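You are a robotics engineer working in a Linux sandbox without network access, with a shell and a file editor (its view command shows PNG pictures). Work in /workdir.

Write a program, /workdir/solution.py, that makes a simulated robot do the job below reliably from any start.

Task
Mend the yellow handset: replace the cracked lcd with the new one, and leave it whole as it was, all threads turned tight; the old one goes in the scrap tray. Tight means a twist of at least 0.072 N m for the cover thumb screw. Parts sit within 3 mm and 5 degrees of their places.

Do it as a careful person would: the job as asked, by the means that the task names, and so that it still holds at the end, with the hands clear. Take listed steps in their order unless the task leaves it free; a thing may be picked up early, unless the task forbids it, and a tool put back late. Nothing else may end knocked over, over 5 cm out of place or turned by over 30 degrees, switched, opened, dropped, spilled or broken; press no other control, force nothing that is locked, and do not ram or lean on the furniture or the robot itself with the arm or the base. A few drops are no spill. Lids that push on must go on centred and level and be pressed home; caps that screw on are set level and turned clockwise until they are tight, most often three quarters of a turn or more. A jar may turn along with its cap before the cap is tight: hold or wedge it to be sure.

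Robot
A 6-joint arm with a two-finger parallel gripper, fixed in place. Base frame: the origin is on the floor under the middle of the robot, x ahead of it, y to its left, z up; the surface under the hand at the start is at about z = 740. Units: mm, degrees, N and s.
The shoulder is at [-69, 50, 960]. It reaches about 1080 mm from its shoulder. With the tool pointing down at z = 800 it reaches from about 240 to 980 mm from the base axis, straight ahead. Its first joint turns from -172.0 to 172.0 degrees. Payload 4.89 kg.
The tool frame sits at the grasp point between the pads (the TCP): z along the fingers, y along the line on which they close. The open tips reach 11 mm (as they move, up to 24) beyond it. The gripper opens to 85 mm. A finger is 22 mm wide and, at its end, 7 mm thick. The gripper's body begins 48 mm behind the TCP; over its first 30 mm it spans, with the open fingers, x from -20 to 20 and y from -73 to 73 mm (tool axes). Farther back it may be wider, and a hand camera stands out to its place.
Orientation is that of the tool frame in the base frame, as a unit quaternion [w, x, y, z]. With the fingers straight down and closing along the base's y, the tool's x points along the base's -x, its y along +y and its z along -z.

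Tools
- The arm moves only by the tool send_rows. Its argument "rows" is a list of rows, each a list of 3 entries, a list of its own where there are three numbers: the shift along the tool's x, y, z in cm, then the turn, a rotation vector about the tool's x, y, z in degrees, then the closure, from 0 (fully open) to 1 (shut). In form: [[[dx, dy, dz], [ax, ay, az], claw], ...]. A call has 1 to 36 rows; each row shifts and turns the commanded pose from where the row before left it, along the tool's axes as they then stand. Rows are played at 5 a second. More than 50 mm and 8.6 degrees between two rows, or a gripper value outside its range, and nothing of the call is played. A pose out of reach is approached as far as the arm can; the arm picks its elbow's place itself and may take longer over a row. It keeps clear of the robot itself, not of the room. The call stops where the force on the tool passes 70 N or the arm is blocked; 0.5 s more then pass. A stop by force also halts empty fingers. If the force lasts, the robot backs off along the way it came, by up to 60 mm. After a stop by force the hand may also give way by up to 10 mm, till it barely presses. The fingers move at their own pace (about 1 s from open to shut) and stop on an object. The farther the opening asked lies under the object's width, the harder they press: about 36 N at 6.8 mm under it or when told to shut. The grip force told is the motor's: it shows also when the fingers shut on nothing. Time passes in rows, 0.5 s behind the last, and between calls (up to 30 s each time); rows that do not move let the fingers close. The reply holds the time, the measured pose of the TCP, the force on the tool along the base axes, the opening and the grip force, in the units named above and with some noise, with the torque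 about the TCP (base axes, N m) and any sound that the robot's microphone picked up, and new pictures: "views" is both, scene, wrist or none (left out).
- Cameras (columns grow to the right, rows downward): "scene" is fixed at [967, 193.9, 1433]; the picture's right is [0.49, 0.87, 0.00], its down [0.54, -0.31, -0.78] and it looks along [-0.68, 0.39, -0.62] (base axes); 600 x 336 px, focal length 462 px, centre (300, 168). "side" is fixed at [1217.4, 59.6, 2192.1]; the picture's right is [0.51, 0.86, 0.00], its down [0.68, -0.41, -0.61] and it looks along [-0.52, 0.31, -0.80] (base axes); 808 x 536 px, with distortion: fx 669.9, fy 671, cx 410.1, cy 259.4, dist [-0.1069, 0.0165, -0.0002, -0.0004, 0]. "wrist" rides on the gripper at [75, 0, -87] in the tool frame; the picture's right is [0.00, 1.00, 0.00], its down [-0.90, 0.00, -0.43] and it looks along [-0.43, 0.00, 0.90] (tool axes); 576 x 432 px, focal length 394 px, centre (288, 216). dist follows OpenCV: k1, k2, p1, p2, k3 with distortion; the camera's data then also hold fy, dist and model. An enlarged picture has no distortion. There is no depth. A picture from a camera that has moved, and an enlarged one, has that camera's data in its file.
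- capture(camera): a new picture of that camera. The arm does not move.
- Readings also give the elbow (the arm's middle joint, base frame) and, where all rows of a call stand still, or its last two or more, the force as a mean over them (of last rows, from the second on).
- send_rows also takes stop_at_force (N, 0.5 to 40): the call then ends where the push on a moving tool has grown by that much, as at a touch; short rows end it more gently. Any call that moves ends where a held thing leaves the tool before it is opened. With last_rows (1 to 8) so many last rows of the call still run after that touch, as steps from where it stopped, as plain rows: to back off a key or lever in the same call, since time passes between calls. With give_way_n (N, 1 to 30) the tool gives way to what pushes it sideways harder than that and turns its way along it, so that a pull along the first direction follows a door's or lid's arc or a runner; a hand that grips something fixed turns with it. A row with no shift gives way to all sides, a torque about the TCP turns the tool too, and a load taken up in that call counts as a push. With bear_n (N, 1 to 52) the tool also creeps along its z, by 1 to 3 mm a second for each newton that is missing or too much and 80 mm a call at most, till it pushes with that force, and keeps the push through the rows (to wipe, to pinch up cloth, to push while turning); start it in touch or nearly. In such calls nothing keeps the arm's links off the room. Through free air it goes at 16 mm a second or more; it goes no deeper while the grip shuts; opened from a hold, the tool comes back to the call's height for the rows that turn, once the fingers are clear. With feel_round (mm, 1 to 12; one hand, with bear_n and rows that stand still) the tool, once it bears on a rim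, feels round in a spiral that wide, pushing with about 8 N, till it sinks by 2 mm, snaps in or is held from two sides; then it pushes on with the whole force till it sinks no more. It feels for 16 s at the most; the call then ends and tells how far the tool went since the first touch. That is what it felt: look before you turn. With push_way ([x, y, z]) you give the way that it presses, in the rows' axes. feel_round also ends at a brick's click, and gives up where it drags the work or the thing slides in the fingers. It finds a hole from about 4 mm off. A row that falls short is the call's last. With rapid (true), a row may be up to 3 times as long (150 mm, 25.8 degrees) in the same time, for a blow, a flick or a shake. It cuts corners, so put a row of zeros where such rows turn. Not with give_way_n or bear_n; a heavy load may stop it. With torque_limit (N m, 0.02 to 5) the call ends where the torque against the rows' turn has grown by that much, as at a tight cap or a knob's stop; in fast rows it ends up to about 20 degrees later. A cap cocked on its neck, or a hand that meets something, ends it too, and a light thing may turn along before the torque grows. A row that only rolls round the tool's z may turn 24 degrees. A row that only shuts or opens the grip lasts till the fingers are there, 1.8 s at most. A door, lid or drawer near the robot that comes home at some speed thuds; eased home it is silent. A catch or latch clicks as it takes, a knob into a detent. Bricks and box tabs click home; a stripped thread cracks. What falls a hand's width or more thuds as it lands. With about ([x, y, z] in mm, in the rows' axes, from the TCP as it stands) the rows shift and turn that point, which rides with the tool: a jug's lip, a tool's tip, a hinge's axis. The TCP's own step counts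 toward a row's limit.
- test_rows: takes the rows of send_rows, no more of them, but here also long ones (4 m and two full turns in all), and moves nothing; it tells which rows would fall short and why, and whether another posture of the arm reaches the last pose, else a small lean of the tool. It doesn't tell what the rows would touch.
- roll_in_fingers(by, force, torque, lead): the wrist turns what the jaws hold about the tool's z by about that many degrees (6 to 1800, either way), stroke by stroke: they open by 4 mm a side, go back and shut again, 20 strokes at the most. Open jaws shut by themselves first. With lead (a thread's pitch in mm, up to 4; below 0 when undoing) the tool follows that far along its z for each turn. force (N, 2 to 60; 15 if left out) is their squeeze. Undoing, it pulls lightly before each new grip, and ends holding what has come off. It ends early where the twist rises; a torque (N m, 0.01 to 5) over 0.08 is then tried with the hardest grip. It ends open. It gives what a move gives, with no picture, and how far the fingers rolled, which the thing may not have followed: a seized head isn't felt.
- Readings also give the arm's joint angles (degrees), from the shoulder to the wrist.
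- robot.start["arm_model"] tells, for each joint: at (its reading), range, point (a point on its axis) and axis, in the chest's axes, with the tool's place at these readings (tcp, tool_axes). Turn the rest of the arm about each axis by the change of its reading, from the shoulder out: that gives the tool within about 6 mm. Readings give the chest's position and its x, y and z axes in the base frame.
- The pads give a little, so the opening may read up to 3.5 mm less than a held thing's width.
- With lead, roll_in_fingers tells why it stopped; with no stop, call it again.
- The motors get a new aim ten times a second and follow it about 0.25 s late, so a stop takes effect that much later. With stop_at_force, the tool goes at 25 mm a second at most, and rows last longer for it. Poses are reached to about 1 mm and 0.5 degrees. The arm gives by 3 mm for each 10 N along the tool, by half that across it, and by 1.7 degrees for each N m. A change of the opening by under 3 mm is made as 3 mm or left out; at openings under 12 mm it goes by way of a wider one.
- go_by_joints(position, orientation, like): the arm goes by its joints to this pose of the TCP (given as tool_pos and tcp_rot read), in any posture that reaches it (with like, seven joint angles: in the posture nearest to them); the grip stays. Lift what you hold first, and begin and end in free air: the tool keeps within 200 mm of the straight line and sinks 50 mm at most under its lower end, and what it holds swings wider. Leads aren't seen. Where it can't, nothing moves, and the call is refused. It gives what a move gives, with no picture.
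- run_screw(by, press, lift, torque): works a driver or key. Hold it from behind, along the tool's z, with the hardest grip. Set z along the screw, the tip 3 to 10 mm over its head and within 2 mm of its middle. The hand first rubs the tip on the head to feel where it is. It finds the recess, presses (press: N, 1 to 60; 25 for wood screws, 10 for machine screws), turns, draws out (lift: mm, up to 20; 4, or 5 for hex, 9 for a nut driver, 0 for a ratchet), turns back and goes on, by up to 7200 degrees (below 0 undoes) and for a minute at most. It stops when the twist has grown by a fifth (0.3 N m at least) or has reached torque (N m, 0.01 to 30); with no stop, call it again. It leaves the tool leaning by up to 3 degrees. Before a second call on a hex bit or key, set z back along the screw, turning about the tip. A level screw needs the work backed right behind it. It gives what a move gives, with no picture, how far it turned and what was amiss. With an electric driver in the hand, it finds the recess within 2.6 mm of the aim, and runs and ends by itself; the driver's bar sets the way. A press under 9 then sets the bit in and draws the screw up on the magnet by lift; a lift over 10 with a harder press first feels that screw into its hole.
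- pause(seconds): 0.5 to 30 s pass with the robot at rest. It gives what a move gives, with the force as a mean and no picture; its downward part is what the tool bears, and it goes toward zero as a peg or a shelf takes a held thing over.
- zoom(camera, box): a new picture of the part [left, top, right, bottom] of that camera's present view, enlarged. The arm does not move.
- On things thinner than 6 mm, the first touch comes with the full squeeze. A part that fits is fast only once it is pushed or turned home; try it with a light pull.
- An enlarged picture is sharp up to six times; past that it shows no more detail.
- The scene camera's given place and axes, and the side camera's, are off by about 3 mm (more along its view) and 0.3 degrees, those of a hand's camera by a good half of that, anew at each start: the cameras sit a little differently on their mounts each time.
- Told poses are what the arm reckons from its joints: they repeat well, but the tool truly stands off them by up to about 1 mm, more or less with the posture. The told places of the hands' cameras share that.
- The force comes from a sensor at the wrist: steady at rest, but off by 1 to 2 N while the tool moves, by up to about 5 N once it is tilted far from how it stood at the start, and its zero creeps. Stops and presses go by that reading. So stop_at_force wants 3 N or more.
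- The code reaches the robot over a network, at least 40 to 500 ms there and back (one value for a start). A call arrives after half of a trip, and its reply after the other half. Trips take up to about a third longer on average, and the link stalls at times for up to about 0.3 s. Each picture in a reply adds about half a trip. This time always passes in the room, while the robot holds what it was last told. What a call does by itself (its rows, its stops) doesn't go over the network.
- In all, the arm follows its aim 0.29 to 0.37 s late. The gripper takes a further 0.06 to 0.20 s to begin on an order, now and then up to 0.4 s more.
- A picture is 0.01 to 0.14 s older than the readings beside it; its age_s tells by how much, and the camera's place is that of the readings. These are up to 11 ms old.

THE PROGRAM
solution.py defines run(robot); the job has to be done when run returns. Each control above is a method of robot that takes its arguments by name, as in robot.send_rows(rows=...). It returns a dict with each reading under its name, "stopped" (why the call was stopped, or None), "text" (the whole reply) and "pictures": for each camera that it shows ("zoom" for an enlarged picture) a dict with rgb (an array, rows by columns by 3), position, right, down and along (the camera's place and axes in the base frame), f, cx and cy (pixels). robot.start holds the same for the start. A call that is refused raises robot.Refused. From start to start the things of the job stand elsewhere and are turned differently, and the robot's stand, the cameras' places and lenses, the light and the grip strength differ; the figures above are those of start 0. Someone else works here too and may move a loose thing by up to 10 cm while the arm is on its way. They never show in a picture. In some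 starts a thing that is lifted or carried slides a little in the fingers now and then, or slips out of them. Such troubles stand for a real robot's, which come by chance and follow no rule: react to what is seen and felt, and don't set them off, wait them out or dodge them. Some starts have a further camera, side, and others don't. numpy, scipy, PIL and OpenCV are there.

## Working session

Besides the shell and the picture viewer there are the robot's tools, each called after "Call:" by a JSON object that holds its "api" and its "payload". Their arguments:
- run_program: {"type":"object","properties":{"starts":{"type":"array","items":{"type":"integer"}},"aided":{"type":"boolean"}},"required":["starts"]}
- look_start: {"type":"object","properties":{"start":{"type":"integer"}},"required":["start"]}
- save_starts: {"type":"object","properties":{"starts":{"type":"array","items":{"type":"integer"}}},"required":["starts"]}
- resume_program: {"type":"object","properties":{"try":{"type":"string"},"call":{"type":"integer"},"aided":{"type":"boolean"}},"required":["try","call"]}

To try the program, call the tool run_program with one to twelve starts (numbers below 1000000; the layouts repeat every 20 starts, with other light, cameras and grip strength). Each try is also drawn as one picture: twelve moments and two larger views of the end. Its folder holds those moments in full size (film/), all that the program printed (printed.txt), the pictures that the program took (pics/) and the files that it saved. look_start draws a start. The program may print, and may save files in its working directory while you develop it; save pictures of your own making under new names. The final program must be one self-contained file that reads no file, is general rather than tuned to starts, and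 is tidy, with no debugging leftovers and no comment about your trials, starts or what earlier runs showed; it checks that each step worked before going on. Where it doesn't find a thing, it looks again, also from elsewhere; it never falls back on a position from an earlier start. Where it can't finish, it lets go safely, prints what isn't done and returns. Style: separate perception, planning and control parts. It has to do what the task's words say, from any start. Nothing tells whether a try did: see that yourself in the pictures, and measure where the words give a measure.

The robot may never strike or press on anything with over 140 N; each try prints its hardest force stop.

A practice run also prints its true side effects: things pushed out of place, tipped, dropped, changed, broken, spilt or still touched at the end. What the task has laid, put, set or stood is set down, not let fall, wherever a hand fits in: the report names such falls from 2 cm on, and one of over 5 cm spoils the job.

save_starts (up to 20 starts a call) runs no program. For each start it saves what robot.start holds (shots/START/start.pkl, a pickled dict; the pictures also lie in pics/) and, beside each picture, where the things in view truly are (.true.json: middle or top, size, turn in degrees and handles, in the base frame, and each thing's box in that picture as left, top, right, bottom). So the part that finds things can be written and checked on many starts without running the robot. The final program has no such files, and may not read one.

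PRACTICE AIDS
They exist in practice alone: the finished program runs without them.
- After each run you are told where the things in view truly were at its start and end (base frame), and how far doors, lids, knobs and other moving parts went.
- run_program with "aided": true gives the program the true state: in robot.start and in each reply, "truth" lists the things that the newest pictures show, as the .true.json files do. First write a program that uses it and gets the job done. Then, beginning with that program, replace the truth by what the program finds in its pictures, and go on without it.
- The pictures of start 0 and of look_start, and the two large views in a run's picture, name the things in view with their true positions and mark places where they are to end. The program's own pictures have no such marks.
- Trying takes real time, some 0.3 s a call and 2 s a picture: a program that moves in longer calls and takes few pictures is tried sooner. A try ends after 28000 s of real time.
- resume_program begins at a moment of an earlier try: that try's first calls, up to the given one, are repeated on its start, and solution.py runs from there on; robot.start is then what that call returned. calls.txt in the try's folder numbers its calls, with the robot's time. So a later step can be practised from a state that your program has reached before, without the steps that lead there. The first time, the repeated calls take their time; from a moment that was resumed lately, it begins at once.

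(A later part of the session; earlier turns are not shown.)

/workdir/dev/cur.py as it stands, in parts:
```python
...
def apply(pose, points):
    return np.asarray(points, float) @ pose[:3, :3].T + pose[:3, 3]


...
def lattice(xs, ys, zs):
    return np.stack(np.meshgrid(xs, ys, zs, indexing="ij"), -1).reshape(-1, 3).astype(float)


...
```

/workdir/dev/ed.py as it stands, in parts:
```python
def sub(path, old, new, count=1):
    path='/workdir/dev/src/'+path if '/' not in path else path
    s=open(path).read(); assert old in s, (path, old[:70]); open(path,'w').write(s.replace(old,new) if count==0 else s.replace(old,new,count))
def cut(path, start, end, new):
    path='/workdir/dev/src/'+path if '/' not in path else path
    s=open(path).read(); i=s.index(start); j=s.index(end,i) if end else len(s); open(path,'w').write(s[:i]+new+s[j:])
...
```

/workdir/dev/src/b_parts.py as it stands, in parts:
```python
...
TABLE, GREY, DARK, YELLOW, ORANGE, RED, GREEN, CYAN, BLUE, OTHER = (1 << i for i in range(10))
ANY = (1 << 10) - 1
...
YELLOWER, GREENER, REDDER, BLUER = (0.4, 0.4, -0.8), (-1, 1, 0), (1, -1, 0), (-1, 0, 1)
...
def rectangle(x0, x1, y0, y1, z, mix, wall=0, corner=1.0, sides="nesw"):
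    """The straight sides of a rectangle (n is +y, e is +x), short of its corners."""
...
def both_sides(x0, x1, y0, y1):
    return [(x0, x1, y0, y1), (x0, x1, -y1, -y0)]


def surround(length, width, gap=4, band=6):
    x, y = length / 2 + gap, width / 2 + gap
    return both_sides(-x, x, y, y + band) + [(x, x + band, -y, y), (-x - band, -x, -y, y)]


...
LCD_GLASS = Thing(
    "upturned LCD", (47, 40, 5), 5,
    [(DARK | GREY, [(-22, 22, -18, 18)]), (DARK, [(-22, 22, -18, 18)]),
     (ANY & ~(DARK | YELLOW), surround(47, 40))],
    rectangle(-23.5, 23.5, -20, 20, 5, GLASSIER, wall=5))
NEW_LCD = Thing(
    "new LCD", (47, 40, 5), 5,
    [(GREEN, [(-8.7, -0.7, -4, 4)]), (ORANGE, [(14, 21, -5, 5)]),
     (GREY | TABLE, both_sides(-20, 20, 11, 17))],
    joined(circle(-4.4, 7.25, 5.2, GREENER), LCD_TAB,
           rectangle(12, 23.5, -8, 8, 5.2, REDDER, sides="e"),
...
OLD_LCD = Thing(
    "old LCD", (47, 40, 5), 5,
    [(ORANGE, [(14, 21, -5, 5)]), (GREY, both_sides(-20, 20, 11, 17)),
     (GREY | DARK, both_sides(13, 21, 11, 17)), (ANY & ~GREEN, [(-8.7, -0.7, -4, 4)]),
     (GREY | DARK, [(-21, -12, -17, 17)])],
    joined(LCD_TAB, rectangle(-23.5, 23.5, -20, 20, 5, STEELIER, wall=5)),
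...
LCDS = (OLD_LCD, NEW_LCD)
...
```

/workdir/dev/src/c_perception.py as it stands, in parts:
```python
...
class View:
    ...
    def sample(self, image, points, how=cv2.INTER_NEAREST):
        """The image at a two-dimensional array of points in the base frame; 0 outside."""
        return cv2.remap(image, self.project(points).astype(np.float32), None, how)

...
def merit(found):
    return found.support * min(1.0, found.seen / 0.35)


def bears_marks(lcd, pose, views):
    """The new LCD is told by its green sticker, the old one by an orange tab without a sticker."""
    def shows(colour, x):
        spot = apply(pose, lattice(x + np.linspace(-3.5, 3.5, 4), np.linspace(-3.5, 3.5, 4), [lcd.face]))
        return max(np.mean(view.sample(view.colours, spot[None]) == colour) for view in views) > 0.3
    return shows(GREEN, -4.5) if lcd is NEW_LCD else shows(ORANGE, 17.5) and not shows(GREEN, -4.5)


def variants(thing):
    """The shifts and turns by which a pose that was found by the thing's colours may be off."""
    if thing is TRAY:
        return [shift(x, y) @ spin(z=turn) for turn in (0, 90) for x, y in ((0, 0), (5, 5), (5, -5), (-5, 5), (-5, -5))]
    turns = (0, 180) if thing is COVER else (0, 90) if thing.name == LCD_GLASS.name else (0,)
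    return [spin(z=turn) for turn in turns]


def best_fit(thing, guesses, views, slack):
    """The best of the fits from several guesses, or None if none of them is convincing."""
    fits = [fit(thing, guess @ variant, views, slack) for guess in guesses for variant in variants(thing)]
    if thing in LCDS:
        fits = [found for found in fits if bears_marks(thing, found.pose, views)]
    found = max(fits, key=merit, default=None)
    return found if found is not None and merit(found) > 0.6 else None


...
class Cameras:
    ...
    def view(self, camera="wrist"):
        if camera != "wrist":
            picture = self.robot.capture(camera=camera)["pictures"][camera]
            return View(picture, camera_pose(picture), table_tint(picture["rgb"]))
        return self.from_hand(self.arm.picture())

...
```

```bash
cd /workdir; cat dev/glass.py; cat dev/src/b_parts.py
```

```text
import sys,glob,re; sys.path.insert(0,'/workdir/dev')
from showfit import *
def share(colours,rects,pose,views):
    pts=np.concatenate([s.lattice(np.linspace(x0,x1,8),np.linspace(y0,y1,8),[5]) for x0,x1,y0,y1 in rects])
    return [round(float(np.mean(v.sample(v.colours,s.apply(pose,pts)[None])&colours>0)),2) for v in views]
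for f in sorted(glob.glob('/workdir/runs/0[345]*/log.txt')):
    run=f[:-8]; done=[]
    for l in open(f):
        m=re.search(r"fit upturned LCD \['(v\d+)', '(v\d+)'\] \[(.*?)\] y(\S+) t(\S+),(\S+) sup (\S+) seen (\S+)",l)
        if not m or float(m.group(7))<0.6: continue
        p=np.array(m.group(3).split(),float)
        if any(a==m.group(1) and np.linalg.norm(p-q)<12 for a,q in done) or len(done)>22: continue
        done.append((m.group(1),p))
        try: (v1,d),(v2,_)=load(f'{run}/{m.group(1)}.pkl'),load(f'{run}/{m.group(2)}.pkl')
        except FileNotFoundError: continue
        pose=s.level(p,float(m.group(4)))@s.spin(float(m.group(5)),float(m.group(6)))
        t=next((t for t in d['truth'] or [] if 'lcd' in t['name'] and np.linalg.norm(p-t['centre'])<8),None)
        print(run.split('/')[-1],m.group(1),'TRUE%d'%t['tilt'] if t else 'false',m.group(7),'out',share(s.ANY&~(s.DARK|s.YELLOW),s.surround(47,40),pose,[v1,v2]),'in',share(s.DARK|s.GREY,[(-21,21,-18,18)],pose,[v1,v2]))
# ======================================================================================
# The things on the bench: sizes, colours and markings
# ======================================================================================

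# Colour classes, as bits.
TABLE, GREY, DARK, YELLOW, ORANGE, RED, GREEN, CYAN, BLUE, OTHER = (1 << i for i in range(10))
ANY = (1 << 10) - 1

# Mixes of red, green and blue that make one side of an edge brighter than the other.
LIGHTER, DARKER = (0.33, 0.34, 0.33), (-0.33, -0.34, -0.33)
YELLOWER, GREENER, REDDER, BLUER = (0.4, 0.4, -0.8), (-1, 1, 0), (1, -1, 0), (-1, 0, 1)
GREYER, PALER, GLASSIER = (-2, 0, 2), (-0.4, 0.27, 0.7), (-1.5, -0.3, 1.2)
STEELIER = ((-1.4, 0.1, 1.6), (1, 0, -0.3))     # against what is tan or red, and what is blue or dark

# One row per sample: where it lies, the way out across it, two mixes of which one is brighter
# inside, and the height of the wall below it (0 for a marking).
Edges = namedtuple("Edges", "points normals mixes walls")


def edge(points, normals, z, mix, wall):
    count = len(points)
    return Edges(np.c_[points, np.full(count, z)], np.c_[normals, np.zeros(count)],
                 np.broadcast_to(mix, (count, 2, 3)), np.full(count, float(wall)))


def circle(x, radius, z, mix, wall=0):
    angles = np.linspace(0, 2 * np.pi, int(4 * radius) + 8, endpoint=False)
    normals = np.c_[np.cos(angles), np.sin(angles)]
    return edge([x, 0] + radius * normals, normals, z, mix, wall)


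def rectangle(x0, x1, y0, y1, z, mix, wall=0, corner=1.0, sides="nesw"):
    """The straight sides of a rectangle (n is +y, e is +x), short of its corners."""
    points, normals = [], []
    for side in sides:
        low, high = (x0, x1) if side in "ns" else (y0, y1)
        for t in np.linspace(low + corner, high - corner, int((high - low - 2 * corner) / 2) + 2):
            points.append({"n": (t, y1), "s": (t, y0), "e": (x1, t), "w": (x0, t)}[side])
            normals.append({"n": (0, 1), "s": (0, -1), "e": (1, 0), "w": (-1, 0)}[side])
    return edge(np.array(points), np.array(normals), z, mix, wall)


def joined(*edges):
    return Edges(*(np.concatenate(column) for column in zip(*edges)))


def both_sides(x0, x1, y0, y1):
    return [(x0, x1, y0, y1), (x0, x1, -y1, -y0)]


def surround(length, width, gap=4, band=6):
    x, y = length / 2 + gap, width / 2 + gap
    return both_sides(-x, x, y, y + band) + [(x, x + band, -y, y), (-x - band, -x, -y, y)]


@dataclass(frozen=True, eq=False)
class Thing:
    name: str
    size: tuple              # length, width, height
    face: float              # height at which its colours are seen
    patches: list            # (colour classes, rectangles x0 x1 y0 y1) to find it by
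    edges: Edges             # to measure it by
    boxes: list = None       # x0 x1 y0 y1 z0 z1, where it is no plain block
    seat: tuple = None       # its place in the handset's frame
    bite: float = 0.7        # height of the fingertips over its underside in the usual grip
    reverse: "Thing" = None  # what it is like when it lies upside down

    @cached_property
    def corners(self):
        length, width, height = self.size
        return lattice([-length / 2, length / 2], [-width / 2, width / 2], [0, height])

    @cached_property
    def outline(self):
        """Points all over its underside."""
        return lattice(*(np.linspace(-size / 2, size / 2, 9) for size in self.size[:2]), [0])

    @cached_property
    def solids(self):
        return self.boxes or [tuple(np.c_[self.corners.min(0), self.corners.max(0)].ravel())]

    @cached_property
    def hull(self):
        """The corners of all its solids."""
        return np.concatenate([lattice(box[:2], box[2:4], box[4:]) for box in self.solids])

    def contains(self, points):
        return np.any([np.all((points > box[::2]) & (points < box[1::2]), axis=-1) for box in self.solids], axis=0)


COVER = Thing(
    "back cover", (132, 56, 10), 10,
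    [(YELLOW, both_sides(28, 58, 10, 24)), (YELLOW, both_sides(-58, -28, 13, 24)),
     (YELLOW, both_sides(-26, 26, 22, 27)), (DARK | GREY, [(-22, 22, -16, 16)]),
     (ANY & ~YELLOW, surround(132, 56, gap=14))],
    joined(rectangle(-26.4, 25.35, -20.15, 20.15, 10.5, DARKER, corner=5.5),
           rectangle(-66, 66, -28, 28, 10, YELLOWER, wall=10, corner=11),
           circle(38.8, 5.75, 10.6, BLUER),
           rectangle(-45.05, -32.9, -11.2, 11.2, 10.6, DARKER, sides="ew")),
    boxes=[(-66, 66, -28, 28, 0, 7), (-64, 64, -26, 26, 0, 10)], seat=(0, 0, 33), bite=2.0)

CHASSIS = Thing(
    "chassis", (132, 56, 20), 18,
    [(BLUE | CYAN, both_sides(-48, -34, 11, 15)), (GREY | TABLE, [(-25, 15, -14, 14)]),
     (DARK, both_sides(-56, 56, 20, 26)), (DARK, both_sides(28, 60, 10, 20))],
    joined(rectangle(-66, 66, -28, 28, 12, DARKER, wall=12, corner=11),
           rectangle(-27.8, 25.2, -17, 17, 19.5, LIGHTER, wall=5, corner=2, sides="nsw"),
           rectangle(-49.2, -33.2, -16, 16, 19.8, BLUER, wall=5, corner=2),
           rectangle(31.7, 45.7, -7, 7, 19.2, LIGHTER, wall=5, corner=2)),
    boxes=[(-66, 66, -28, 28, 0, 12), (-50, 46, -17, 17, 0, 20)], seat=(0, 0, 21), bite=3.0)

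BOARD = Thing(
    "main board", (122, 46, 4), 3,
    [(GREEN, [(-58, -24, -20, 20)]), (GREEN, [(18, 58, -20, 6)]),
     (ANY & ~GREEN, [(-19, 13, -20, 20)]), (GREY | TABLE, [(26, 44, 10, 18)])],
    joined(rectangle(-61, -22, -23, 23, 2, GREENER, wall=2, sides="nsw"),
           rectangle(16, 61, -23, 23, 2, GREENER, wall=2, sides="nse"),
           rectangle(-22.3, 16.3, -23, 23, 4.2, REDDER, wall=2, sides="ew"),
           rectangle(24.1, 46.2, 9, 20.1, 4.1, LIGHTER, wall=2)),
    boxes=[(-61, 61, -23, 23, 0, 2.5), (-22, 16, -23, 23, 0, 4.2), (24, 46, 9, 20, 0, 4.2)],
    seat=(0, 0, 26), bite=-1.0)

LCD_TAB = rectangle(12, 23.5, -8.05, 8.05, 5.2, REDDER, sides="nsw")

LCD_GLASS = Thing(
    "upturned LCD", (47, 40, 5), 5,
    [(DARK | GREY, [(-22, 22, -18, 18)]), (DARK, [(-22, 22, -18, 18)]),
     (ANY & ~(DARK | YELLOW), surround(47, 40))],
    rectangle(-23.5, 23.5, -20, 20, 5, GLASSIER, wall=5))

NEW_LCD = Thing(
    "new LCD", (47, 40, 5), 5,
    [(GREEN, [(-8.7, -0.7, -4, 4)]), (ORANGE, [(14, 21, -5, 5)]),
     (GREY | TABLE, both_sides(-20, 20, 11, 17))],
    joined(circle(-4.4, 7.25, 5.2, GREENER), LCD_TAB,
           rectangle(12, 23.5, -8, 8, 5.2, REDDER, sides="e"),
           rectangle(-23.5, 23.5, -20, 20, 5, PALER, wall=5)),
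    seat=(22.5, 0, 21), reverse=replace(LCD_GLASS))

OLD_LCD = Thing(
    "old LCD", (47, 40, 5), 5,
    [(ORANGE, [(14, 21, -5, 5)]), (GREY, both_sides(-20, 20, 11, 17)),
     (GREY | DARK, both_sides(13, 21, 11, 17)), (ANY & ~GREEN, [(-8.7, -0.7, -4, 4)]),
     (GREY | DARK, [(-21, -12, -17, 17)])],
    joined(LCD_TAB, rectangle(-23.5, 23.5, -20, 20, 5, STEELIER, wall=5)),
    seat=(22.5, 0, 21), reverse=replace(LCD_GLASS))

STAND_HOLES = (-17.0, 17.0)

STAND = Thing(
    "screw stand", (60, 30, 12), 12,
    [(GREY, [(-27, 0, -12, 12)]), (GREY, [(0, 27, -12, 12)]),
     (ANY & ~GREY, both_sides(-30, 30, 19, 25)),
     (ANY & ~GREY, [(34, 40, -15, 15), (-40, -34, -15, 15)])],
    rectangle(-30, 30, -15, 15, 12.3, GREYER, wall=0.5, corner=2))

TRAY_FLOOR = 4.0

TRAY = Thing(
    "scrap tray", (110, 100, 24), 18,
    [(RED, both_sides(-48, 48, 30, 44)), (RED, [(34, 50, -40, 40), (-50, -34, -40, 40)]),
     *((ANY & ~RED, [band]) for band in surround(110, 100, gap=10))],
    rectangle(-55, 55, -50, 50, 24, REDDER, wall=10, corner=10),
    boxes=[(-55, 55, -50, 50, 0, TRAY_FLOOR), (-55, 55, 45, 50, 0, 24), (-55, 55, -50, -45, 0, 24),
           (50, 55, -50, 50, 0, 24), (-55, -50, -50, 50, 0, 24)])


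def parts_rest(name, length, width, rail, ends_seen):
    x, y = length / 2, width / 2
    return Thing(
        name, (length, width, 12), 5,
        [(CYAN | BLUE, [(3 - x, x - 3, 3 - y, y - 3)]),
         *((ANY & ~(CYAN | BLUE), [band]) for band in surround(length, width)[:2 + ends_seen])],
        rectangle(-x, x, -y, y, 3, BLUER, wall=1, corner=2),
        boxes=[(-x, x, -y, y, 0, 3), (4 - x, x - 4, rail - 3, rail + 3, 0, 12),
               (4 - x, x - 4, -rail - 3, 3 - rail, 0, 12)])


SHORT_REST = parts_rest("short parts rest", 80, 58, rail=17, ends_seen=2)
LONG_REST = parts_rest("long parts rest", 290, 64, rail=20, ends_seen=1)

NOMINAL_TABLE = 740.0

# The handset's frame lies on the table under its middle, with x toward its camera end.
JIG_BOXES = [(-88, 88, -42, 42, 0, 6), (-72, 72, -28, 28, 0, 21),
             (-54, -38, -35, 35, 0, 24), (38, 54, -35, 35, 0, 24), (-73, 73, -16, 16, 0, 21)]
LEAFLET_FOOT = 185.0    # the leaflet's stand begins at this y or farther back,
LEAFLET_SLOPE = 0.73    # and leans away from the handset by so much for each mm of height
POSTS = (-56.0, 53.0)
POST_TOP = 41.0

SCREW_SHANK = 7.0
SCREW_HEAD = 11.5       # from its tip to the middle of its head
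SCREW_PITCH = 0.7
SCREW_TRAVEL = 4.0      # from where its thread takes to where it is tight
LEANING = 48.0          # the slant of a screw that rests on its tip and on the rim of its head

# A screw's frame has its origin in the tip of its shank.
SCREWS = tuple(Thing("thumb screw", (15, 15, 16), 16, [], None,
                     boxes=[(-7.5, 7.5, -7.5, 7.5, SCREW_SHANK, 16), (-1, 1, -1, 1, 0, SCREW_SHANK)],
                     seat=(post, 0, 36), bite=SCREW_SHANK + 1.5) for post in POSTS)

LCDS = (OLD_LCD, NEW_LCD)
LAYERS = (COVER, CHASSIS, BOARD)                    # over the LCD, from the top down
STACK = (NEW_LCD, *reversed(LAYERS))                # what goes into the handset, from the bottom up
FITTINGS = (TRAY, SHORT_REST, LONG_REST, STAND)     # these always stand flat on the table


# ======================================================================================
# The hand's shape, in the tool's frame
# ======================================================================================

FULL_GAP = 85.0


def tip_reach(gap):
    """How far the fingertips reach past the TCP; the fingers swing on links as they close."""
    return np.sqrt(57.5 ** 2 - (37 - (FULL_GAP - gap) / 2) ** 2) - 32.9


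def finger_sections(gap):
    """Cross sections of one finger from its tip upward: z, half width, inner y, outer y."""
    tip, inner = tip_reach(gap), gap / 2
    return np.array([(tip, 11, inner, inner + 7), (tip - 20, 11, inner, inner + 13),
                     (tip - 37, 11, inner, inner + 15), (tip - 45, 17, inner, inner + 28),
                     (-48, 20, inner - 6, 73)])
```

```bash
cd /workdir; cat > /tmp/e.py <<'EOF'
exec(open('/workdir/dev/ed.py').read())
cut(C,'def bears_marks(','def variants(','''def mistaken(thing, found, views):
    """Much on the bench is somewhat like an LCD. The new one is told by its green sticker, the old
    one by an orange tab without a sticker, an upturned one by a clear outline in light surroundings."""
    def share(colours, rectangles):
        spots = np.concatenate([lattice(np.linspace(x0, x1, 6), np.linspace(y0, y1, 6), [thing.face])
                                for x0, x1, y0, y1 in rectangles])
        return max(np.mean(view.sample(view.colours, apply(found.pose, spots)[None]) & colours > 0) for view in views)
    if thing is NEW_LCD:
        return share(*STICKER_PATCH) < 0.3
    if thing is OLD_LCD:
        return share(*STICKER_PATCH) > 0.3 or share(*TAB_PATCH) < 0.3
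    return thing.name == LCD_GLASS.name and (merit(found) < 0.8 or share(*AROUND_GLASS) < 0.7)


''')
sub(C,'''    if thing in LCDS:
        fits = [found for found in fits if bears_marks(thing, found.pose, views)]
    found = max(fits, key=merit, default=None)''','''    found = max((each for each in fits if not mistaken(thing, each, views)), key=merit, default=None)''')
sub(B,'''LCD_TAB = rectangle(12, 23.5, -8.05, 8.05, 5.2, REDDER, sides="nsw")
''','''LCD_TAB = rectangle(12, 23.5, -8.05, 8.05, 5.2, REDDER, sides="nsw")
TAB_PATCH = (ORANGE, [(14, 21, -5, 5)])
STICKER_PATCH = (GREEN, [(-8.7, -0.7, -4, 4)])
AROUND_GLASS = (ANY & ~(DARK | YELLOW), surround(47, 40))
''')
sub(B,'''    [(DARK | GREY, [(-22, 22, -18, 18)]), (DARK, [(-22, 22, -18, 18)]),
     (ANY & ~(DARK | YELLOW), surround(47, 40))],''','''    [(DARK | GREY, [(-22, 22, -18, 18)]), (DARK, [(-22, 22, -18, 18)]), AROUND_GLASS],''')
sub(B,'''    [(GREEN, [(-8.7, -0.7, -4, 4)]), (ORANGE, [(14, 21, -5, 5)]),
     (GREY | TABLE, both_sides(-20, 20, 11, 17))],''','''    [STICKER_PATCH, TAB_PATCH, (GREY | TABLE, both_sides(-20, 20, 11, 17))],''')
sub(B,'''    [(ORANGE, [(14, 21, -5, 5)]), (GREY, both_sides(-20, 20, 11, 17)),
     (GREY | DARK, both_sides(13, 21, 11, 17)), (ANY & ~GREEN, [(-8.7, -0.7, -4, 4)]),
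     (GREY | DARK, [(-21, -12, -17, 17)])],''','''    [TAB_PATCH, (GREY, both_sides(-20, 20, 11, 17)), (GREY | DARK, both_sides(13, 21, 11, 17)),
     (ANY & ~GREEN, STICKER_PATCH[1]), (GREY | DARK, [(-21, -12, -17, 17)])],''')
EOF
cat dev/ed.py; python /tmp/e.py; diff -r dev/src_054 dev/src; cat dev/lcdm2.py; cat dev/build.sh
```

```text
def sub(path, old, new, count=1):
    path='/workdir/dev/src/'+path if '/' not in path else path
    s=open(path).read(); assert old in s, (path, old[:70]); open(path,'w').write(s.replace(old,new) if count==0 else s.replace(old,new,count))
def cut(path, start, end, new):
    path='/workdir/dev/src/'+path if '/' not in path else path
    s=open(path).read(); i=s.index(start); j=s.index(end,i) if end else len(s); open(path,'w').write(s[:i]+new+s[j:])
A,B,C,D,E,F='a_geometry.py b_parts.py c_perception.py d_planning.py e_control.py f_job.py'.split()
diff -r dev/src_054/b_parts.py dev/src/b_parts.py
12c12,13
< GREYER, STEELIER, PALER, GLASSIER = (-2, 0, 2), (-1.4, 0.1, 1.6), (-0.4, 0.27, 0.7), (-1.5, -0.3, 1.2)
---
> GREYER, PALER, GLASSIER = (-2, 0, 2), (-0.4, 0.27, 0.7), (-1.5, -0.3, 1.2)
> STEELIER = ((-1.4, 0.1, 1.6), (1, 0, -0.3))     # against what is tan or red, and what is blue or dark
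14,15c15,16
< # One row per sample: where it lies, the way out across it, the mix that is brighter inside,
< # and the height of the wall below it (0 for a marking).
---
> # One row per sample: where it lies, the way out across it, two mixes of which one is brighter
> # inside, and the height of the wall below it (0 for a marking).
22c23
<                  np.tile(np.array(mix, float), (count, 1)), np.full(count, float(wall)))
---
>                  np.broadcast_to(mix, (count, 2, 3)), np.full(count, float(wall)))
122a124,126
> TAB_PATCH = (ORANGE, [(14, 21, -5, 5)])
> STICKER_PATCH = (GREEN, [(-8.7, -0.7, -4, 4)])
> AROUND_GLASS = (ANY & ~(DARK | YELLOW), surround(47, 40))
126,127c130
<     [(DARK | GREY, [(-22, 22, -18, 18)]), (DARK, [(-22, 22, -18, 18)]),
<      (ANY & ~(DARK | YELLOW), surround(47, 40))],
---
>     [(DARK | GREY, [(-22, 22, -18, 18)]), (DARK, [(-22, 22, -18, 18)]), AROUND_GLASS],
132,133c135
<     [(GREEN, [(-8.7, -0.7, -4, 4)]), (ORANGE, [(14, 21, -5, 5)]),
<      (GREY | TABLE, both_sides(-20, 20, 11, 17))],
---
>     [STICKER_PATCH, TAB_PATCH, (GREY | TABLE, both_sides(-20, 20, 11, 17))],
141,143c143,144
<     [(ORANGE, [(14, 21, -5, 5)]), (GREY, both_sides(-20, 20, 11, 17)),
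<      (GREY | DARK, both_sides(13, 21, 11, 17)), (ANY & ~GREEN, [(-8.7, -0.7, -4, 4)]),
<      (GREY | DARK, [(-21, -12, -17, 17)])],
---
>     [TAB_PATCH, (GREY, both_sides(-20, 20, 11, 17)), (GREY | DARK, both_sides(13, 21, 11, 17)),
>      (ANY & ~GREEN, STICKER_PATCH[1]), (GREY | DARK, [(-21, -12, -17, 17)])],
diff -r dev/src_054/c_perception.py dev/src/c_perception.py
153c153
<     profiles = (view.sample(view.rgb, lines, cv2.INTER_LINEAR) * edges.mixes[:, None]).sum(-1)
---
>     profiles = view.sample(view.rgb, lines, cv2.INTER_LINEAR) @ edges.mixes.swapaxes(1, 2)
164c164
<     drops = profiles[:, :-2 * span] - profiles[:, 2 * span:]
---
>     drops = (profiles[:, :-2 * span] - profiles[:, 2 * span:]).max(-1)
227,230c227,238
< def has_sticker(pose, views):
<     """Whether an LCD bears the green sticker that only the new one has."""
<     spot = apply(pose, lattice(np.linspace(-8, -1, 4), np.linspace(-3.5, 3.5, 4), [NEW_LCD.face]))
<     return max(np.mean(view.sample(view.colours, spot[None]) == GREEN) for view in views) > 0.3
---
> def mistaken(thing, found, views):
>     """Much on the bench is somewhat like an LCD. The new one is told by its green sticker, the old
>     one by an orange tab without a sticker, an upturned one by a clear outline in light surroundings."""
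>     def share(colours, rectangles):
>         spots = np.concatenate([lattice(np.linspace(x0, x1, 6), np.linspace(y0, y1, 6), [thing.face])
>                                 for x0, x1, y0, y1 in rectangles])
>         return max(np.mean(view.sample(view.colours, apply(found.pose, spots)[None]) & colours > 0) for view in views)
>     if thing is NEW_LCD:
>         return share(*STICKER_PATCH) < 0.3
>     if thing is OLD_LCD:
>         return share(*STICKER_PATCH) > 0.3 or share(*TAB_PATCH) < 0.3
>     return thing.name == LCD_GLASS.name and (merit(found) < 0.8 or share(*AROUND_GLASS) < 0.7)
244,246c252
<     if thing in LCDS:
<         fits = [found for found in fits if has_sticker(found.pose, views) == (thing is NEW_LCD)]
<     found = max(fits, key=merit, default=None)
---
>     found = max((each for each in fits if not mistaken(thing, each, views)), key=merit, default=None)
# lcdm2.py MODULE true|glass|decoy KINDS N
import sys, time, pickle, collections, importlib, glob, re, numpy as np
sys.path.insert(0,'/workdir/dev'); s=importlib.import_module(sys.argv[1])
def load(f):
    d=pickle.load(open(f,'rb')); v=s.View(d['pic'],d['pose'],d['tint']); v.tool=d['tool']
    v.clear=np.unpackbits(d['clear'])[:v.clear.size].reshape(v.clear.shape); return v,d
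def lenient(thing, guesses, views, slack):
    fits=[s.fit(thing,g@x,views,slack) for g in guesses for x in s.variants(thing)]
    if thing in s.LCDS: fits=[f for f in fits if s.bears_marks(thing,f.pose,views)]
    return max(fits,key=s.merit,default=None)
s.best_fit=lenient
def measure(thing,guess,views,table,n):
    rs=[]
    for rough in [p for v in views for p in s.search(v,thing,s.place_of(guess),130,least=0.4)][:n]:
        r=s.fit_anyhow(thing,rough,table,views)
        if r is not None: rs.append(r)
        if r is not None and s.merit(r)>0.8: break
    return max(rs,key=s.merit,default=None)
mode=sys.argv[2]; N=int(sys.argv[4])
if mode!='decoy':
    S=pickle.load(open('/tmp/lcdset.pkl','rb')); idx={f:t for f,k,t,_ in S}; groups=collections.defaultdict(list); pairs=collections.defaultdict(list)
    for f,k,t,_ in S[::-1]:
        if f[-8]!='v': continue
        g=f[:-7]+f'{int(f[-7:-4])+1:03d}.pkl'
        if g in idx and idx[g]['centre']==t['centre']: groups['up' if t['tilt']>90 else k,f.split('/')[3],tuple(t['centre'])].append((f,g,t))
    for (k,run,c),L in groups.items():
        if k not in sys.argv[3].split(',') or len(pairs[k])>=N: continue
        pairs[k]+=[(f,g,t) for f,g,t in L[:8] if abs(np.linalg.norm(pickle.load(open(f,'rb'))['tool'][:3,3]-pickle.load(open(g,'rb'))['tool'][:3,3])-80)<3][:3 if k=='up' else 2 if k in('tilt','table') else 1]
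    for k,L in pairs.items():
        out=[]; t0=time.time()
        for f,g,t in L[:N]:
            (v1,d),(v2,_)=load(f),load(g); table=d['handset'][2,3]
            r=measure(s.OLD_LCD if mode=='true' else s.OLD_LCD.reverse,s.level((*t['centre'][:2],table),t['yaw']),[v1,v2],table,2)
            if r is None: out.append('--'); continue
            e=np.linalg.norm(s.apply(r.pose,(0,0,2.5))-t['centre']); m=s.merit(r)
            out.append(f"{100*m:.0f}"+('' if e<3 and abs(s.tilt_of(r.pose)-min(t['tilt'],180-t['tilt']))<6 else f'!{e:.0f}')+(f"<{f.split('/',3)[3][:-4]}>" if m<0.7 or e>3 else ''))
        print(sys.argv[1],mode,k,f'{time.time()-t0:.0f}s',' '.join(out),flush=True)
else:
    for name in sys.argv[3].split(','):
        th=s.OLD_LCD.reverse if name[0]=='G' else s.OLD_LCD; out=[]; t0=time.time()
        for run in sorted(glob.glob('/workdir/runs/051_start*'))[:N]:
            txt=open(run+'/log.txt').read(); m=re.findall(r"fit %s \['(v\d+)', '(v\d+)'\] \[(.*?)\]"%name[1:].replace('_',' '),txt)
            if not m: continue
            a,b,p=m[len(m)//2]; (v1,d),(v2,_)=load(f'{run}/{a}.pkl'),load(f'{run}/{b}.pkl'); table=d['handset'][2,3]
            r=measure(th,s.level((*np.array(p.split(),float)[:2],table),0),[v1,v2],table,2)
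            old=next((t for t in d['truth'] if t['name']=='cracked lcd'),None)
            out.append('--' if r is None else f"{100*s.merit(r):.0f}"+('t' if old and np.linalg.norm(s.apply(r.pose,(0,0,2.5))-old['centre'])<5 else ''))
        print(sys.argv[1],name,f'{time.time()-t0:.0f}s',' '.join(out),flush=True)
#!/bin/sh
# build.sh [extra files]: solution.py = src + extras
cd /workdir && cat dev/src/[a-z]_*.py "$@" > solution.py && python -m py_compile solution.py && wc -l solution.py
```

```bash
cd /workdir; cat dev/src/[a-z]_*.py > dev/cur.py; sed -i 's/    if thing in s.LCDS: fits=.*/    fits=[f for f in fits if not s.mistaken(thing,f,views)]/' dev/lcdm2.py; nproc; 
(timeout 250 python dev/lcdm2.py cur glass up 12 &
timeout 250 python dev/lcdm2.py cur true pocket,tilt 10 &
timeout 250 python dev/lcdm2.py cur true table,tray 10 &
timeout 250 python dev/lcdm2.py cur decoy Gback_cover,Gchassis,Ochassis 5 & wait); awk 'length>120{print FILENAME": "FNR}' dev/src/*.py; python -m pyflakes dev/cur.py 2>&1 | head
```

```text
2
cur true tray 62s 100 100 100 100 100 99 100 100 100 100
cur true tilt 73s 97 94 95 84 72 96 99 85 97 91
cur true table 56s 97 96 83 86 94 99 95 98 96 92
cur true pocket 52s 100 100 98 100 98 100 98 100 100 100
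cur glass up 141s -- 100 99 --
python3.13: No module named pyflakes
```

```bash
cd /workdir; sed 's/    fits=\[f for f in fits if not s.mistaken(thing,f,views)\]/    pass/' dev/lcdm2.py > /tmp/lcdm3.py; timeout 280 python /tmp/lcdm3.py cur glass up 12
```

```text
cur glass up 61s 60!92<040_start111/v094> 100 99 72!131<039_start110/v077>
```

```bash
cd /workdir; sh dev/build.sh; cp -r dev/src dev/src_055; md5sum solution.py
```

```text
2117 solution.py
25f79b2f8ffdff5df38f57158225cf84  solution.py
```

Call:
{"api": "run_program", "payload": {"starts": [143,144,145,146,147,148,149,150,151,152,153,154], "aided": false}}

```text
start 143: the program ran to its end; ended at 1003 s after 429 calls; force stops 0; side effects: none; picture: runs/055_start143/film.png
truly, at the start (base frame, mm): new lcd middle [23.0, 630.0, 742.0], turned -123.0 degrees; handset chassis middle [103.0, 753.0, 768.0], turned -45.0 degrees; handset back cover middle [103.0, 753.0, 778.0], turned -45.0 degrees; handset front cover middle [103.0, 753.0, 770.0], turned -45.0 degrees; cover thumb screw middle [63.0, 793.0, 784.0], turned -45.0 degrees; cover thumb screw middle [140.0, 716.0, 784.0], turned -45.0 degrees; scrap top [325.0, 693.0, 744.0], turned -45.0 degrees; parts rest middle [226.0, 608.0, 746.0], turned -45.0 degrees; open phone body middle [429.0, 394.0, 755.0], turned -45.0 degrees; scrap tray middle [325.0, 693.0, 752.0], turned -45.0 degrees; replacement screen middle [497.0, 462.0, 753.0], turned -45.0 degrees; parts rest middle [495.0, 460.0, 746.0], turned -45.0 degrees
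truly, at the end (base frame, mm): new lcd middle [118.0, 738.0, 764.0], turned -45.0 degrees; handset chassis middle [102.0, 753.0, 768.0], turned -45.0 degrees; handset back cover middle [102.0, 753.0, 778.0], turned -45.0 degrees; handset front cover middle [103.0, 753.0, 770.0], turned -45.0 degrees; cover thumb screw middle [63.0, 793.0, 784.0], turned -6.0 degrees; cover thumb screw middle [140.0, 716.0, 784.0], turned 10.0 degrees; cracked lcd middle [325.0, 694.0, 746.0], turned -45.0 degrees; scrap top [325.0, 693.0, 744.0], turned -45.0 degrees; screw stand middle [184.0, 834.0, 746.0], turned -45.0 degrees; parts rest middle [226.0, 608.0, 746.0], turned -45.0 degrees; scrap tray middle [325.0, 693.0, 752.0], turned -45.0 degrees; leaflet middle [417.0, 876.0, 873.0], turned -37.0 degrees; parts rest middle [25.0, 958.0, 746.0], turned -45.0 degrees
The handset is mended.

start 144: the program ran to its end; ended at 1157 s after 424 calls; force stops 0; side effects: none; picture: runs/055_start144/film.png
truly, at the start (base frame, mm): new lcd middle [419.0, 397.0, 742.0], turned -49.0 degrees; handset chassis middle [340.0, 505.0, 768.0], turned 0.0 degrees; handset back cover middle [340.0, 505.0, 778.0], turned 0.0 degrees; handset front cover middle [340.0, 505.0, 770.0], turned 0.0 degrees; cover thumb screw middle [284.0, 505.0, 784.0], turned 0.0 degrees; cover thumb screw middle [393.0, 505.0, 784.0], turned 0.0 degrees; scrap top [540.0, 620.0, 744.0], turned 0.0 degrees; parts rest middle [140.0, 595.0, 746.0], turned 0.0 degrees; screw stand middle [340.0, 620.0, 746.0], turned 0.0 degrees; leaflet middle [356.0, 862.0, 873.0], turned -1.0 degrees
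truly, at the end (base frame, mm): new lcd middle [362.0, 505.0, 764.0], turned 0.0 degrees; handset chassis middle [340.0, 505.0, 768.0], turned 0.0 degrees; handset back cover middle [340.0, 505.0, 778.0], turned 0.0 degrees; handset front cover middle [340.0, 505.0, 770.0], turned 0.0 degrees; cover thumb screw middle [284.0, 505.0, 784.0], turned 83.0 degrees; cover thumb screw middle [393.0, 505.0, 784.0], turned 74.0 degrees; cracked lcd middle [539.0, 620.0, 746.0], turned 0.0 degrees; scrap top [540.0, 620.0, 744.0], turned 0.0 degrees; screw stand middle [340.0, 620.0, 746.0], turned 0.0 degrees; parts rest middle [530.0, 490.0, 746.0], turned 0.0 degrees; scrap tray middle [540.0, 620.0, 752.0], turned 0.0 degrees; parts rest middle [140.0, 595.0, 746.0], turned 0.0 degrees; leaflet middle [356.0, 862.0, 873.0], turned -1.0 degrees
The handset is mended.

start 145: the program ran to its end; ended at 1218 s after 520 calls; force stops 0; side effects: none; picture: runs/055_start145/film.png
truly, at the start (base frame, mm): new lcd middle [592.0, 512.0, 744.0], turned -97.0 degrees; handset chassis middle [440.0, 505.0, 768.0], turned 0.0 degrees; handset back cover middle [440.0, 505.0, 778.0], turned 0.0 degrees; handset front cover middle [440.0, 505.0, 770.0], turned 0.0 degrees; cover thumb screw middle [384.0, 505.0, 784.0], turned 0.0 degrees; cover thumb screw middle [493.0, 505.0, 784.0], turned 0.0 degrees; scrap top [640.0, 620.0, 744.0], turned 0.0 degrees; parts rest middle [636.0, 495.0, 746.0], turned -8.0 degrees
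truly, at the end (base frame, mm): new lcd middle [462.0, 505.0, 764.0], turned 0.0 degrees; handset chassis middle [440.0, 505.0, 768.0], turned 0.0 degrees; handset back cover middle [440.0, 504.0, 778.0], turned 0.0 degrees; handset front cover middle [440.0, 505.0, 770.0], turned 0.0 degrees; cover thumb screw middle [384.0, 505.0, 784.0], turned 50.0 degrees; cover thumb screw middle [493.0, 505.0, 784.0], turned 58.0 degrees; cracked lcd middle [639.0, 620.0, 746.0], turned 0.0 degrees; scrap top [640.0, 620.0, 744.0], turned 0.0 degrees; screw stand middle [440.0, 620.0, 746.0], turned 0.0 degrees; parts rest middle [636.0, 495.0, 746.0], turned -8.0 degrees; scrap tray middle [640.0, 620.0, 752.0], turned 0.0 degrees; leaflet middle [554.0, 820.0, 873.0], turned -4.0 degrees; parts rest middle [240.0, 595.0, 746.0], turned 0.0 degrees
While fitting the new LCD: the new LCD had to be slid into the open first.
While fitting the new LCD: the new LCD had to be slid into the open first.
While fitting the new LCD: the new LCD had to be slid into the open first.
While fitting the new LCD: the new LCD had to be laid flat first.
While fitting the back cover: the back cover is no longer where it was.
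The handset is mended.

start 146: the program ran to its end; ended at 996 s after 435 calls; force stops 0; side effects: none; picture: runs/055_start146/film.png
truly, at the start (base frame, mm): new lcd middle [690.0, 469.0, 752.0], turned 7.0 degrees; handset chassis middle [490.0, 555.0, 768.0], turned 0.0 degrees; handset back cover middle [490.0, 555.0, 778.0], turned 0.0 degrees; handset front cover middle [490.0, 555.0, 770.0], turned 0.0 degrees; cover thumb screw middle [434.0, 555.0, 784.0], turned 0.0 degrees; cover thumb screw middle [543.0, 555.0, 784.0], turned 0.0 degrees; scrap top [690.0, 670.0, 744.0], turned 0.0 degrees; parts rest middle [290.0, 645.0, 746.0], turned 0.0 degrees; screw stand middle [490.0, 670.0, 746.0], turned 0.0 degrees
truly, at the end (base frame, mm): new lcd middle [512.0, 555.0, 764.0], turned 0.0 degrees; handset chassis middle [490.0, 555.0, 768.0], turned 0.0 degrees; handset back cover middle [490.0, 555.0, 778.0], turned 1.0 degrees; handset front cover middle [490.0, 555.0, 770.0], turned 0.0 degrees; cover thumb screw middle [434.0, 555.0, 784.0], turned 102.0 degrees; cover thumb screw middle [543.0, 555.0, 784.0], turned 50.0 degrees; cracked lcd middle [690.0, 659.0, 746.0], turned 90.0 degrees; scrap top [690.0, 670.0, 744.0], turned 0.0 degrees; screw stand middle [490.0, 670.0, 746.0], turned 0.0 degrees; parts rest middle [714.0, 510.0, 746.0], turned -5.0 degrees; scrap tray middle [690.0, 670.0, 752.0], turned 0.0 degrees; parts rest middle [290.0, 645.0, 746.0], turned 0.0 degrees; leaflet middle [577.0, 887.0, 873.0], turned 3.0 degrees
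While fitting the new LCD: the new LCD is no longer where it was.
The handset is mended.

start 147: the program ran to its end; ended at 1059 s after 452 calls; force stops 0; side effects: none; picture: runs/055_start147/film.png
truly, at the start (base frame, mm): new lcd middle [404.0, 494.0, 742.0], turned 77.0 degrees; handset chassis middle [240.0, 605.0, 768.0], turned 0.0 degrees; handset back cover middle [240.0, 605.0, 778.0], turned 0.0 degrees; handset front cover middle [240.0, 605.0, 770.0], turned 0.0 degrees; cover thumb screw middle [184.0, 605.0, 784.0], turned 0.0 degrees; cover thumb screw middle [293.0, 605.0, 784.0], turned 0.0 degrees; scrap top [440.0, 720.0, 744.0], turned 0.0 degrees; parts rest middle [430.0, 590.0, 746.0], turned 0.0 degrees
truly, at the end (base frame, mm): new lcd middle [262.0, 605.0, 764.0], turned 0.0 degrees; handset chassis middle [240.0, 605.0, 768.0], turned 0.0 degrees; handset back cover middle [240.0, 605.0, 778.0], turned 0.0 degrees; handset front cover middle [240.0, 605.0, 770.0], turned 0.0 degrees; cover thumb screw middle [184.0, 605.0, 784.0], turned 60.0 degrees; cover thumb screw middle [293.0, 605.0, 784.0], turned 92.0 degrees; cracked lcd middle [440.0, 720.0, 746.0], turned 0.0 degrees; scrap top [440.0, 720.0, 744.0], turned 0.0 degrees; screw stand middle [240.0, 720.0, 746.0], turned 0.0 degrees; parts rest middle [430.0, 590.0, 746.0], turned 0.0 degrees; scrap tray middle [440.0, 720.0, 752.0], turned 0.0 degrees; parts rest middle [40.0, 695.0, 746.0], turned 0.0 degrees; leaflet middle [240.0, 964.0, 873.0], turned 0.0 degrees
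While taking off the main board: it slipped out of the fingers.
The handset is mended.

start 148: the program ran to its end; ended at 1151 s after 458 calls; force stops 0; side effects: none; picture: runs/055_start148/film.png
truly, at the start (base frame, mm): new lcd middle [217.0, 520.0, 742.0], turned 20.0 degrees; handset chassis middle [340.0, 505.0, 768.0], turned 0.0 degrees; handset back cover middle [340.0, 505.0, 778.0], turned 0.0 degrees; handset front cover middle [340.0, 505.0, 770.0], turned 0.0 degrees; cover thumb screw middle [284.0, 505.0, 784.0], turned 0.0 degrees; cover thumb screw middle [393.0, 505.0, 784.0], turned 0.0 degrees; scrap top [540.0, 620.0, 744.0], turned 0.0 degrees
truly, at the end (base frame, mm): new lcd middle [362.0, 505.0, 764.0], turned 0.0 degrees; handset chassis middle [340.0, 505.0, 768.0], turned 0.0 degrees; handset back cover middle [339.0, 505.0, 778.0], turned 0.0 degrees; handset front cover middle [340.0, 505.0, 770.0], turned 0.0 degrees; cover thumb screw middle [284.0, 505.0, 784.0], turned 73.0 degrees; cover thumb screw middle [393.0, 505.0, 784.0], turned 70.0 degrees; cracked lcd middle [540.0, 620.0, 746.0], turned 0.0 degrees; scrap top [540.0, 620.0, 744.0], turned 0.0 degrees; screw stand middle [340.0, 620.0, 746.0], turned 0.0 degrees; parts rest middle [530.0, 490.0, 746.0], turned 0.0 degrees; scrap tray middle [540.0, 620.0, 752.0], turned 0.0 degrees; leaflet middle [414.0, 820.0, 873.0], turned -5.0 degrees; parts rest middle [140.0, 595.0, 746.0], turned 0.0 degrees
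The handset is mended.

start 149: the program ran to its end; ended at 1018 s after 422 calls; force stops 0; side effects: none; picture: runs/055_start149/film.png
truly, at the start (base frame, mm): new lcd middle [605.0, 192.0, 742.0], turned -126.0 degrees; handset chassis middle [605.0, 460.0, 768.0], turned -90.0 degrees; handset back cover middle [605.0, 460.0, 778.0], turned -90.0 degrees; handset front cover middle [605.0, 460.0, 770.0], turned -90.0 degrees; cover thumb screw middle [605.0, 516.0, 784.0], turned -90.0 degrees; cover thumb screw middle [605.0, 407.0, 784.0], turned -90.0 degrees; scrap top [497.0, 454.0, 744.0], turned 79.0 degrees
truly, at the end (base frame, mm): new lcd middle [605.0, 438.0, 764.0], turned -90.0 degrees; handset chassis middle [605.0, 460.0, 768.0], turned -90.0 degrees; handset back cover middle [604.0, 461.0, 778.0], turned -90.0 degrees; handset front cover middle [605.0, 460.0, 770.0], turned -90.0 degrees; cover thumb screw middle [605.0, 516.0, 784.0], turned -22.0 degrees; cover thumb screw middle [605.0, 407.0, 784.0], turned 7.0 degrees; cracked lcd middle [498.0, 455.0, 746.0], turned -101.0 degrees; scrap top [497.0, 454.0, 744.0], turned 79.0 degrees; scrap tray middle [497.0, 454.0, 752.0], turned 79.0 degrees; screw stand middle [720.0, 460.0, 746.0], turned -90.0 degrees; parts rest middle [590.0, 270.0, 746.0], turned -90.0 degrees; leaflet middle [916.0, 372.0, 873.0], turned -102.0 degrees; parts rest middle [695.0, 660.0, 746.0], turned -90.0 degrees
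The handset is mended.

start 150: the program ran to its end; ended at 999 s after 427 calls; force stops 0; side effects: none; picture: runs/055_start150/film.png
truly, at the start (base frame, mm): new lcd middle [552.0, 556.0, 744.0], turned -152.0 degrees; handset chassis middle [390.0, 555.0, 768.0], turned 0.0 degrees; handset back cover middle [390.0, 555.0, 778.0], turned 0.0 degrees; handset front cover middle [390.0, 555.0, 770.0], turned 0.0 degrees; cover thumb screw middle [334.0, 555.0, 784.0], turned 0.0 degrees; cover thumb screw middle [443.0, 555.0, 784.0], turned 0.0 degrees; scrap top [590.0, 670.0, 744.0], turned 0.0 degrees
truly, at the end (base frame, mm): new lcd middle [412.0, 555.0, 764.0], turned 0.0 degrees; handset chassis middle [390.0, 555.0, 768.0], turned 0.0 degrees; handset back cover middle [389.0, 555.0, 778.0], turned 0.0 degrees; handset front cover middle [390.0, 555.0, 770.0], turned 0.0 degrees; cover thumb screw middle [334.0, 555.0, 784.0], turned 75.0 degrees; cover thumb screw middle [443.0, 555.0, 784.0], turned 42.0 degrees; cracked lcd middle [589.0, 670.0, 746.0], turned 0.0 degrees; scrap top [590.0, 670.0, 744.0], turned 0.0 degrees; screw stand middle [390.0, 670.0, 746.0], turned 0.0 degrees; parts rest middle [600.0, 522.0, 746.0], turned -5.0 degrees; scrap tray middle [590.0, 670.0, 752.0], turned 0.0 degrees; leaflet middle [489.0, 854.0, 873.0], turned -5.0 degrees; parts rest middle [190.0, 645.0, 746.0], turned 0.0 degrees
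The handset is mended.

start 151: the program ran to its end; ended at 1043 s after 470 calls; force stops 0; side effects: none; picture: runs/055_start151/film.png
truly, at the start (base frame, mm): new lcd middle [708.0, 477.0, 752.0], turned 166.0 degrees; handset chassis middle [490.0, 505.0, 768.0], turned 0.0 degrees; handset back cover middle [490.0, 505.0, 778.0], turned 0.0 degrees; handset front cover middle [490.0, 505.0, 770.0], turned 0.0 degrees; cover thumb screw middle [434.0, 505.0, 784.0], turned 0.0 degrees; cover thumb screw middle [543.0, 505.0, 784.0], turned 0.0 degrees; scrap top [690.0, 620.0, 744.0], turned 0.0 degrees; parts rest middle [690.0, 437.0, 746.0], turned -21.0 degrees
truly, at the end (base frame, mm): new lcd middle [513.0, 505.0, 764.0], turned 0.0 degrees; handset chassis middle [490.0, 504.0, 768.0], turned 0.0 degrees; handset back cover middle [490.0, 504.0, 778.0], turned 0.0 degrees; handset front cover middle [490.0, 505.0, 770.0], turned 0.0 degrees; cover thumb screw middle [434.0, 505.0, 784.0], turned 37.0 degrees; cover thumb screw middle [543.0, 505.0, 784.0], turned 56.0 degrees; cracked lcd middle [690.0, 620.0, 746.0], turned 0.0 degrees; scrap top [690.0, 620.0, 744.0], turned 0.0 degrees; screw stand middle [490.0, 620.0, 746.0], turned 0.0 degrees; parts rest middle [690.0, 435.0, 746.0], turned -21.0 degrees; scrap tray middle [690.0, 620.0, 752.0], turned 0.0 degrees; parts rest middle [290.0, 595.0, 746.0], turned 0.0 degrees; leaflet middle [510.0, 851.0, 873.0], turned 0.0 degrees
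While fitting the new LCD: the fingers did not get hold of the new LCD.
While fitting the new LCD: the fingers did not get hold of the new LCD.
While fitting the new LCD: the new LCD had to be laid flat first.
The handset is mended.

start 152: the program ran to its end; ended at 1100 s after 472 calls; force stops 0; side effects: none; picture: runs/055_start152/film.png
truly, at the start (base frame, mm): new lcd middle [460.0, 430.0, 742.0], turned -38.0 degrees; handset chassis middle [440.0, 555.0, 768.0], turned 0.0 degrees; handset back cover middle [440.0, 555.0, 778.0], turned 0.0 degrees; handset front cover middle [440.0, 555.0, 770.0], turned 0.0 degrees; cover thumb screw middle [384.0, 555.0, 784.0], turned 0.0 degrees; cover thumb screw middle [493.0, 555.0, 784.0], turned 0.0 degrees; scrap top [640.0, 670.0, 744.0], turned 0.0 degrees; parts rest middle [630.0, 540.0, 746.0], turned 0.0 degrees; screw stand middle [440.0, 670.0, 746.0], turned 0.0 degrees; parts rest middle [240.0, 645.0, 746.0], turned 0.0 degrees
truly, at the end (base frame, mm): new lcd middle [463.0, 555.0, 764.0], turned 0.0 degrees; handset chassis middle [440.0, 555.0, 768.0], turned 0.0 degrees; handset back cover middle [440.0, 555.0, 778.0], turned 0.0 degrees; handset front cover middle [440.0, 555.0, 770.0], turned 0.0 degrees; cover thumb screw middle [384.0, 555.0, 784.0], turned 65.0 degrees; cover thumb screw middle [493.0, 555.0, 784.0], turned 114.0 degrees; cracked lcd middle [641.0, 669.0, 746.0], turned 0.0 degrees; scrap top [640.0, 670.0, 744.0], turned 0.0 degrees; screw stand middle [440.0, 670.0, 746.0], turned 0.0 degrees; parts rest middle [630.0, 540.0, 746.0], turned 0.0 degrees; scrap tray middle [640.0, 670.0, 752.0], turned 0.0 degrees; parts rest middle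 [240.0, 645.0, 746.0], turned 0.0 degrees; leaflet middle [446.0, 913.0, 873.0], turned -1.0 degrees
While taking off the main board: it slipped out of the fingers.
While scrapping the old LCD: it slipped out of the fingers.
While fitting the back cover: it slipped out of the fingers.
The handset is mended.

start 153: the program ran to its end; ended at 1047 s after 447 calls; force stops 0; side effects: none; picture: runs/055_start153/film.png
truly, at the start (base frame, mm): new lcd middle [456.0, 446.0, 748.0], turned 59.0 degrees; handset chassis middle [440.0, 505.0, 768.0], turned 0.0 degrees; handset back cover middle [440.0, 505.0, 778.0], turned 0.0 degrees; handset front cover middle [440.0, 505.0, 770.0], turned 0.0 degrees; cover thumb screw middle [384.0, 505.0, 784.0], turned 0.0 degrees; cover thumb screw middle [493.0, 505.0, 784.0], turned 0.0 degrees; scrap top [640.0, 620.0, 744.0], turned 0.0 degrees; parts rest middle [240.0, 595.0, 746.0], turned 0.0 degrees
truly, at the end (base frame, mm): new lcd middle [462.0, 505.0, 764.0], turned 0.0 degrees; handset chassis middle [440.0, 505.0, 768.0], turned 0.0 degrees; handset back cover middle [440.0, 505.0, 778.0], turned 0.0 degrees; handset front cover middle [440.0, 505.0, 770.0], turned 0.0 degrees; cover thumb screw middle [384.0, 505.0, 784.0], turned 75.0 degrees; cover thumb screw middle [493.0, 505.0, 784.0], turned 76.0 degrees; cracked lcd middle [640.0, 620.0, 746.0], turned 0.0 degrees; scrap top [640.0, 620.0, 744.0], turned 0.0 degrees; screw stand middle [440.0, 620.0, 746.0], turned 0.0 degrees; parts rest middle [630.0, 490.0, 746.0], turned 0.0 degrees; scrap tray middle [640.0, 620.0, 752.0], turned 0.0 degrees; leaflet middle [519.0, 805.0, 873.0], turned 4.0 degrees; parts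 rest middle [240.0, 595.0, 746.0], turned 0.0 degrees
The handset is mended.

start 154: the program ran to its end; ended at 934 s after 441 calls; force stops 0; side effects: none; picture: runs/055_start154/film.png
truly, at the start (base frame, mm): new lcd middle [557.0, 522.0, 742.0], turned 18.0 degrees; handset chassis middle [440.0, 605.0, 768.0], turned 0.0 degrees; handset back cover middle [440.0, 605.0, 778.0], turned 0.0 degrees; handset front cover middle [440.0, 605.0, 770.0], turned 0.0 degrees; cover thumb screw middle [384.0, 605.0, 784.0], turned 0.0 degrees; cover thumb screw middle [493.0, 605.0, 784.0], turned 0.0 degrees; scrap top [640.0, 720.0, 744.0], turned 0.0 degrees; parts rest middle [630.0, 590.0, 746.0], turned 0.0 degrees
truly, at the end (base frame, mm): new lcd middle [462.0, 605.0, 764.0], turned 0.0 degrees; handset chassis middle [440.0, 605.0, 768.0], turned 0.0 degrees; handset back cover middle [440.0, 605.0, 778.0], turned 0.0 degrees; handset front cover middle [440.0, 605.0, 770.0], turned 0.0 degrees; cover thumb screw middle [384.0, 605.0, 784.0], turned 61.0 degrees; cover thumb screw middle [493.0, 605.0, 784.0], turned 76.0 degrees; cracked lcd middle [640.0, 710.0, 746.0], turned 90.0 degrees; scrap top [640.0, 720.0, 744.0], turned 0.0 degrees; screw stand middle [440.0, 720.0, 746.0], turned 0.0 degrees; parts rest middle [630.0, 590.0, 746.0], turned 0.0 degrees; scrap tray middle [640.0, 720.0, 752.0], turned 0.0 degrees; parts rest middle [240.0, 695.0, 746.0], turned 0.0 degrees; leaflet middle [433.0, 956.0, 873.0], turned 0.0 degrees
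The handset is mended.
```

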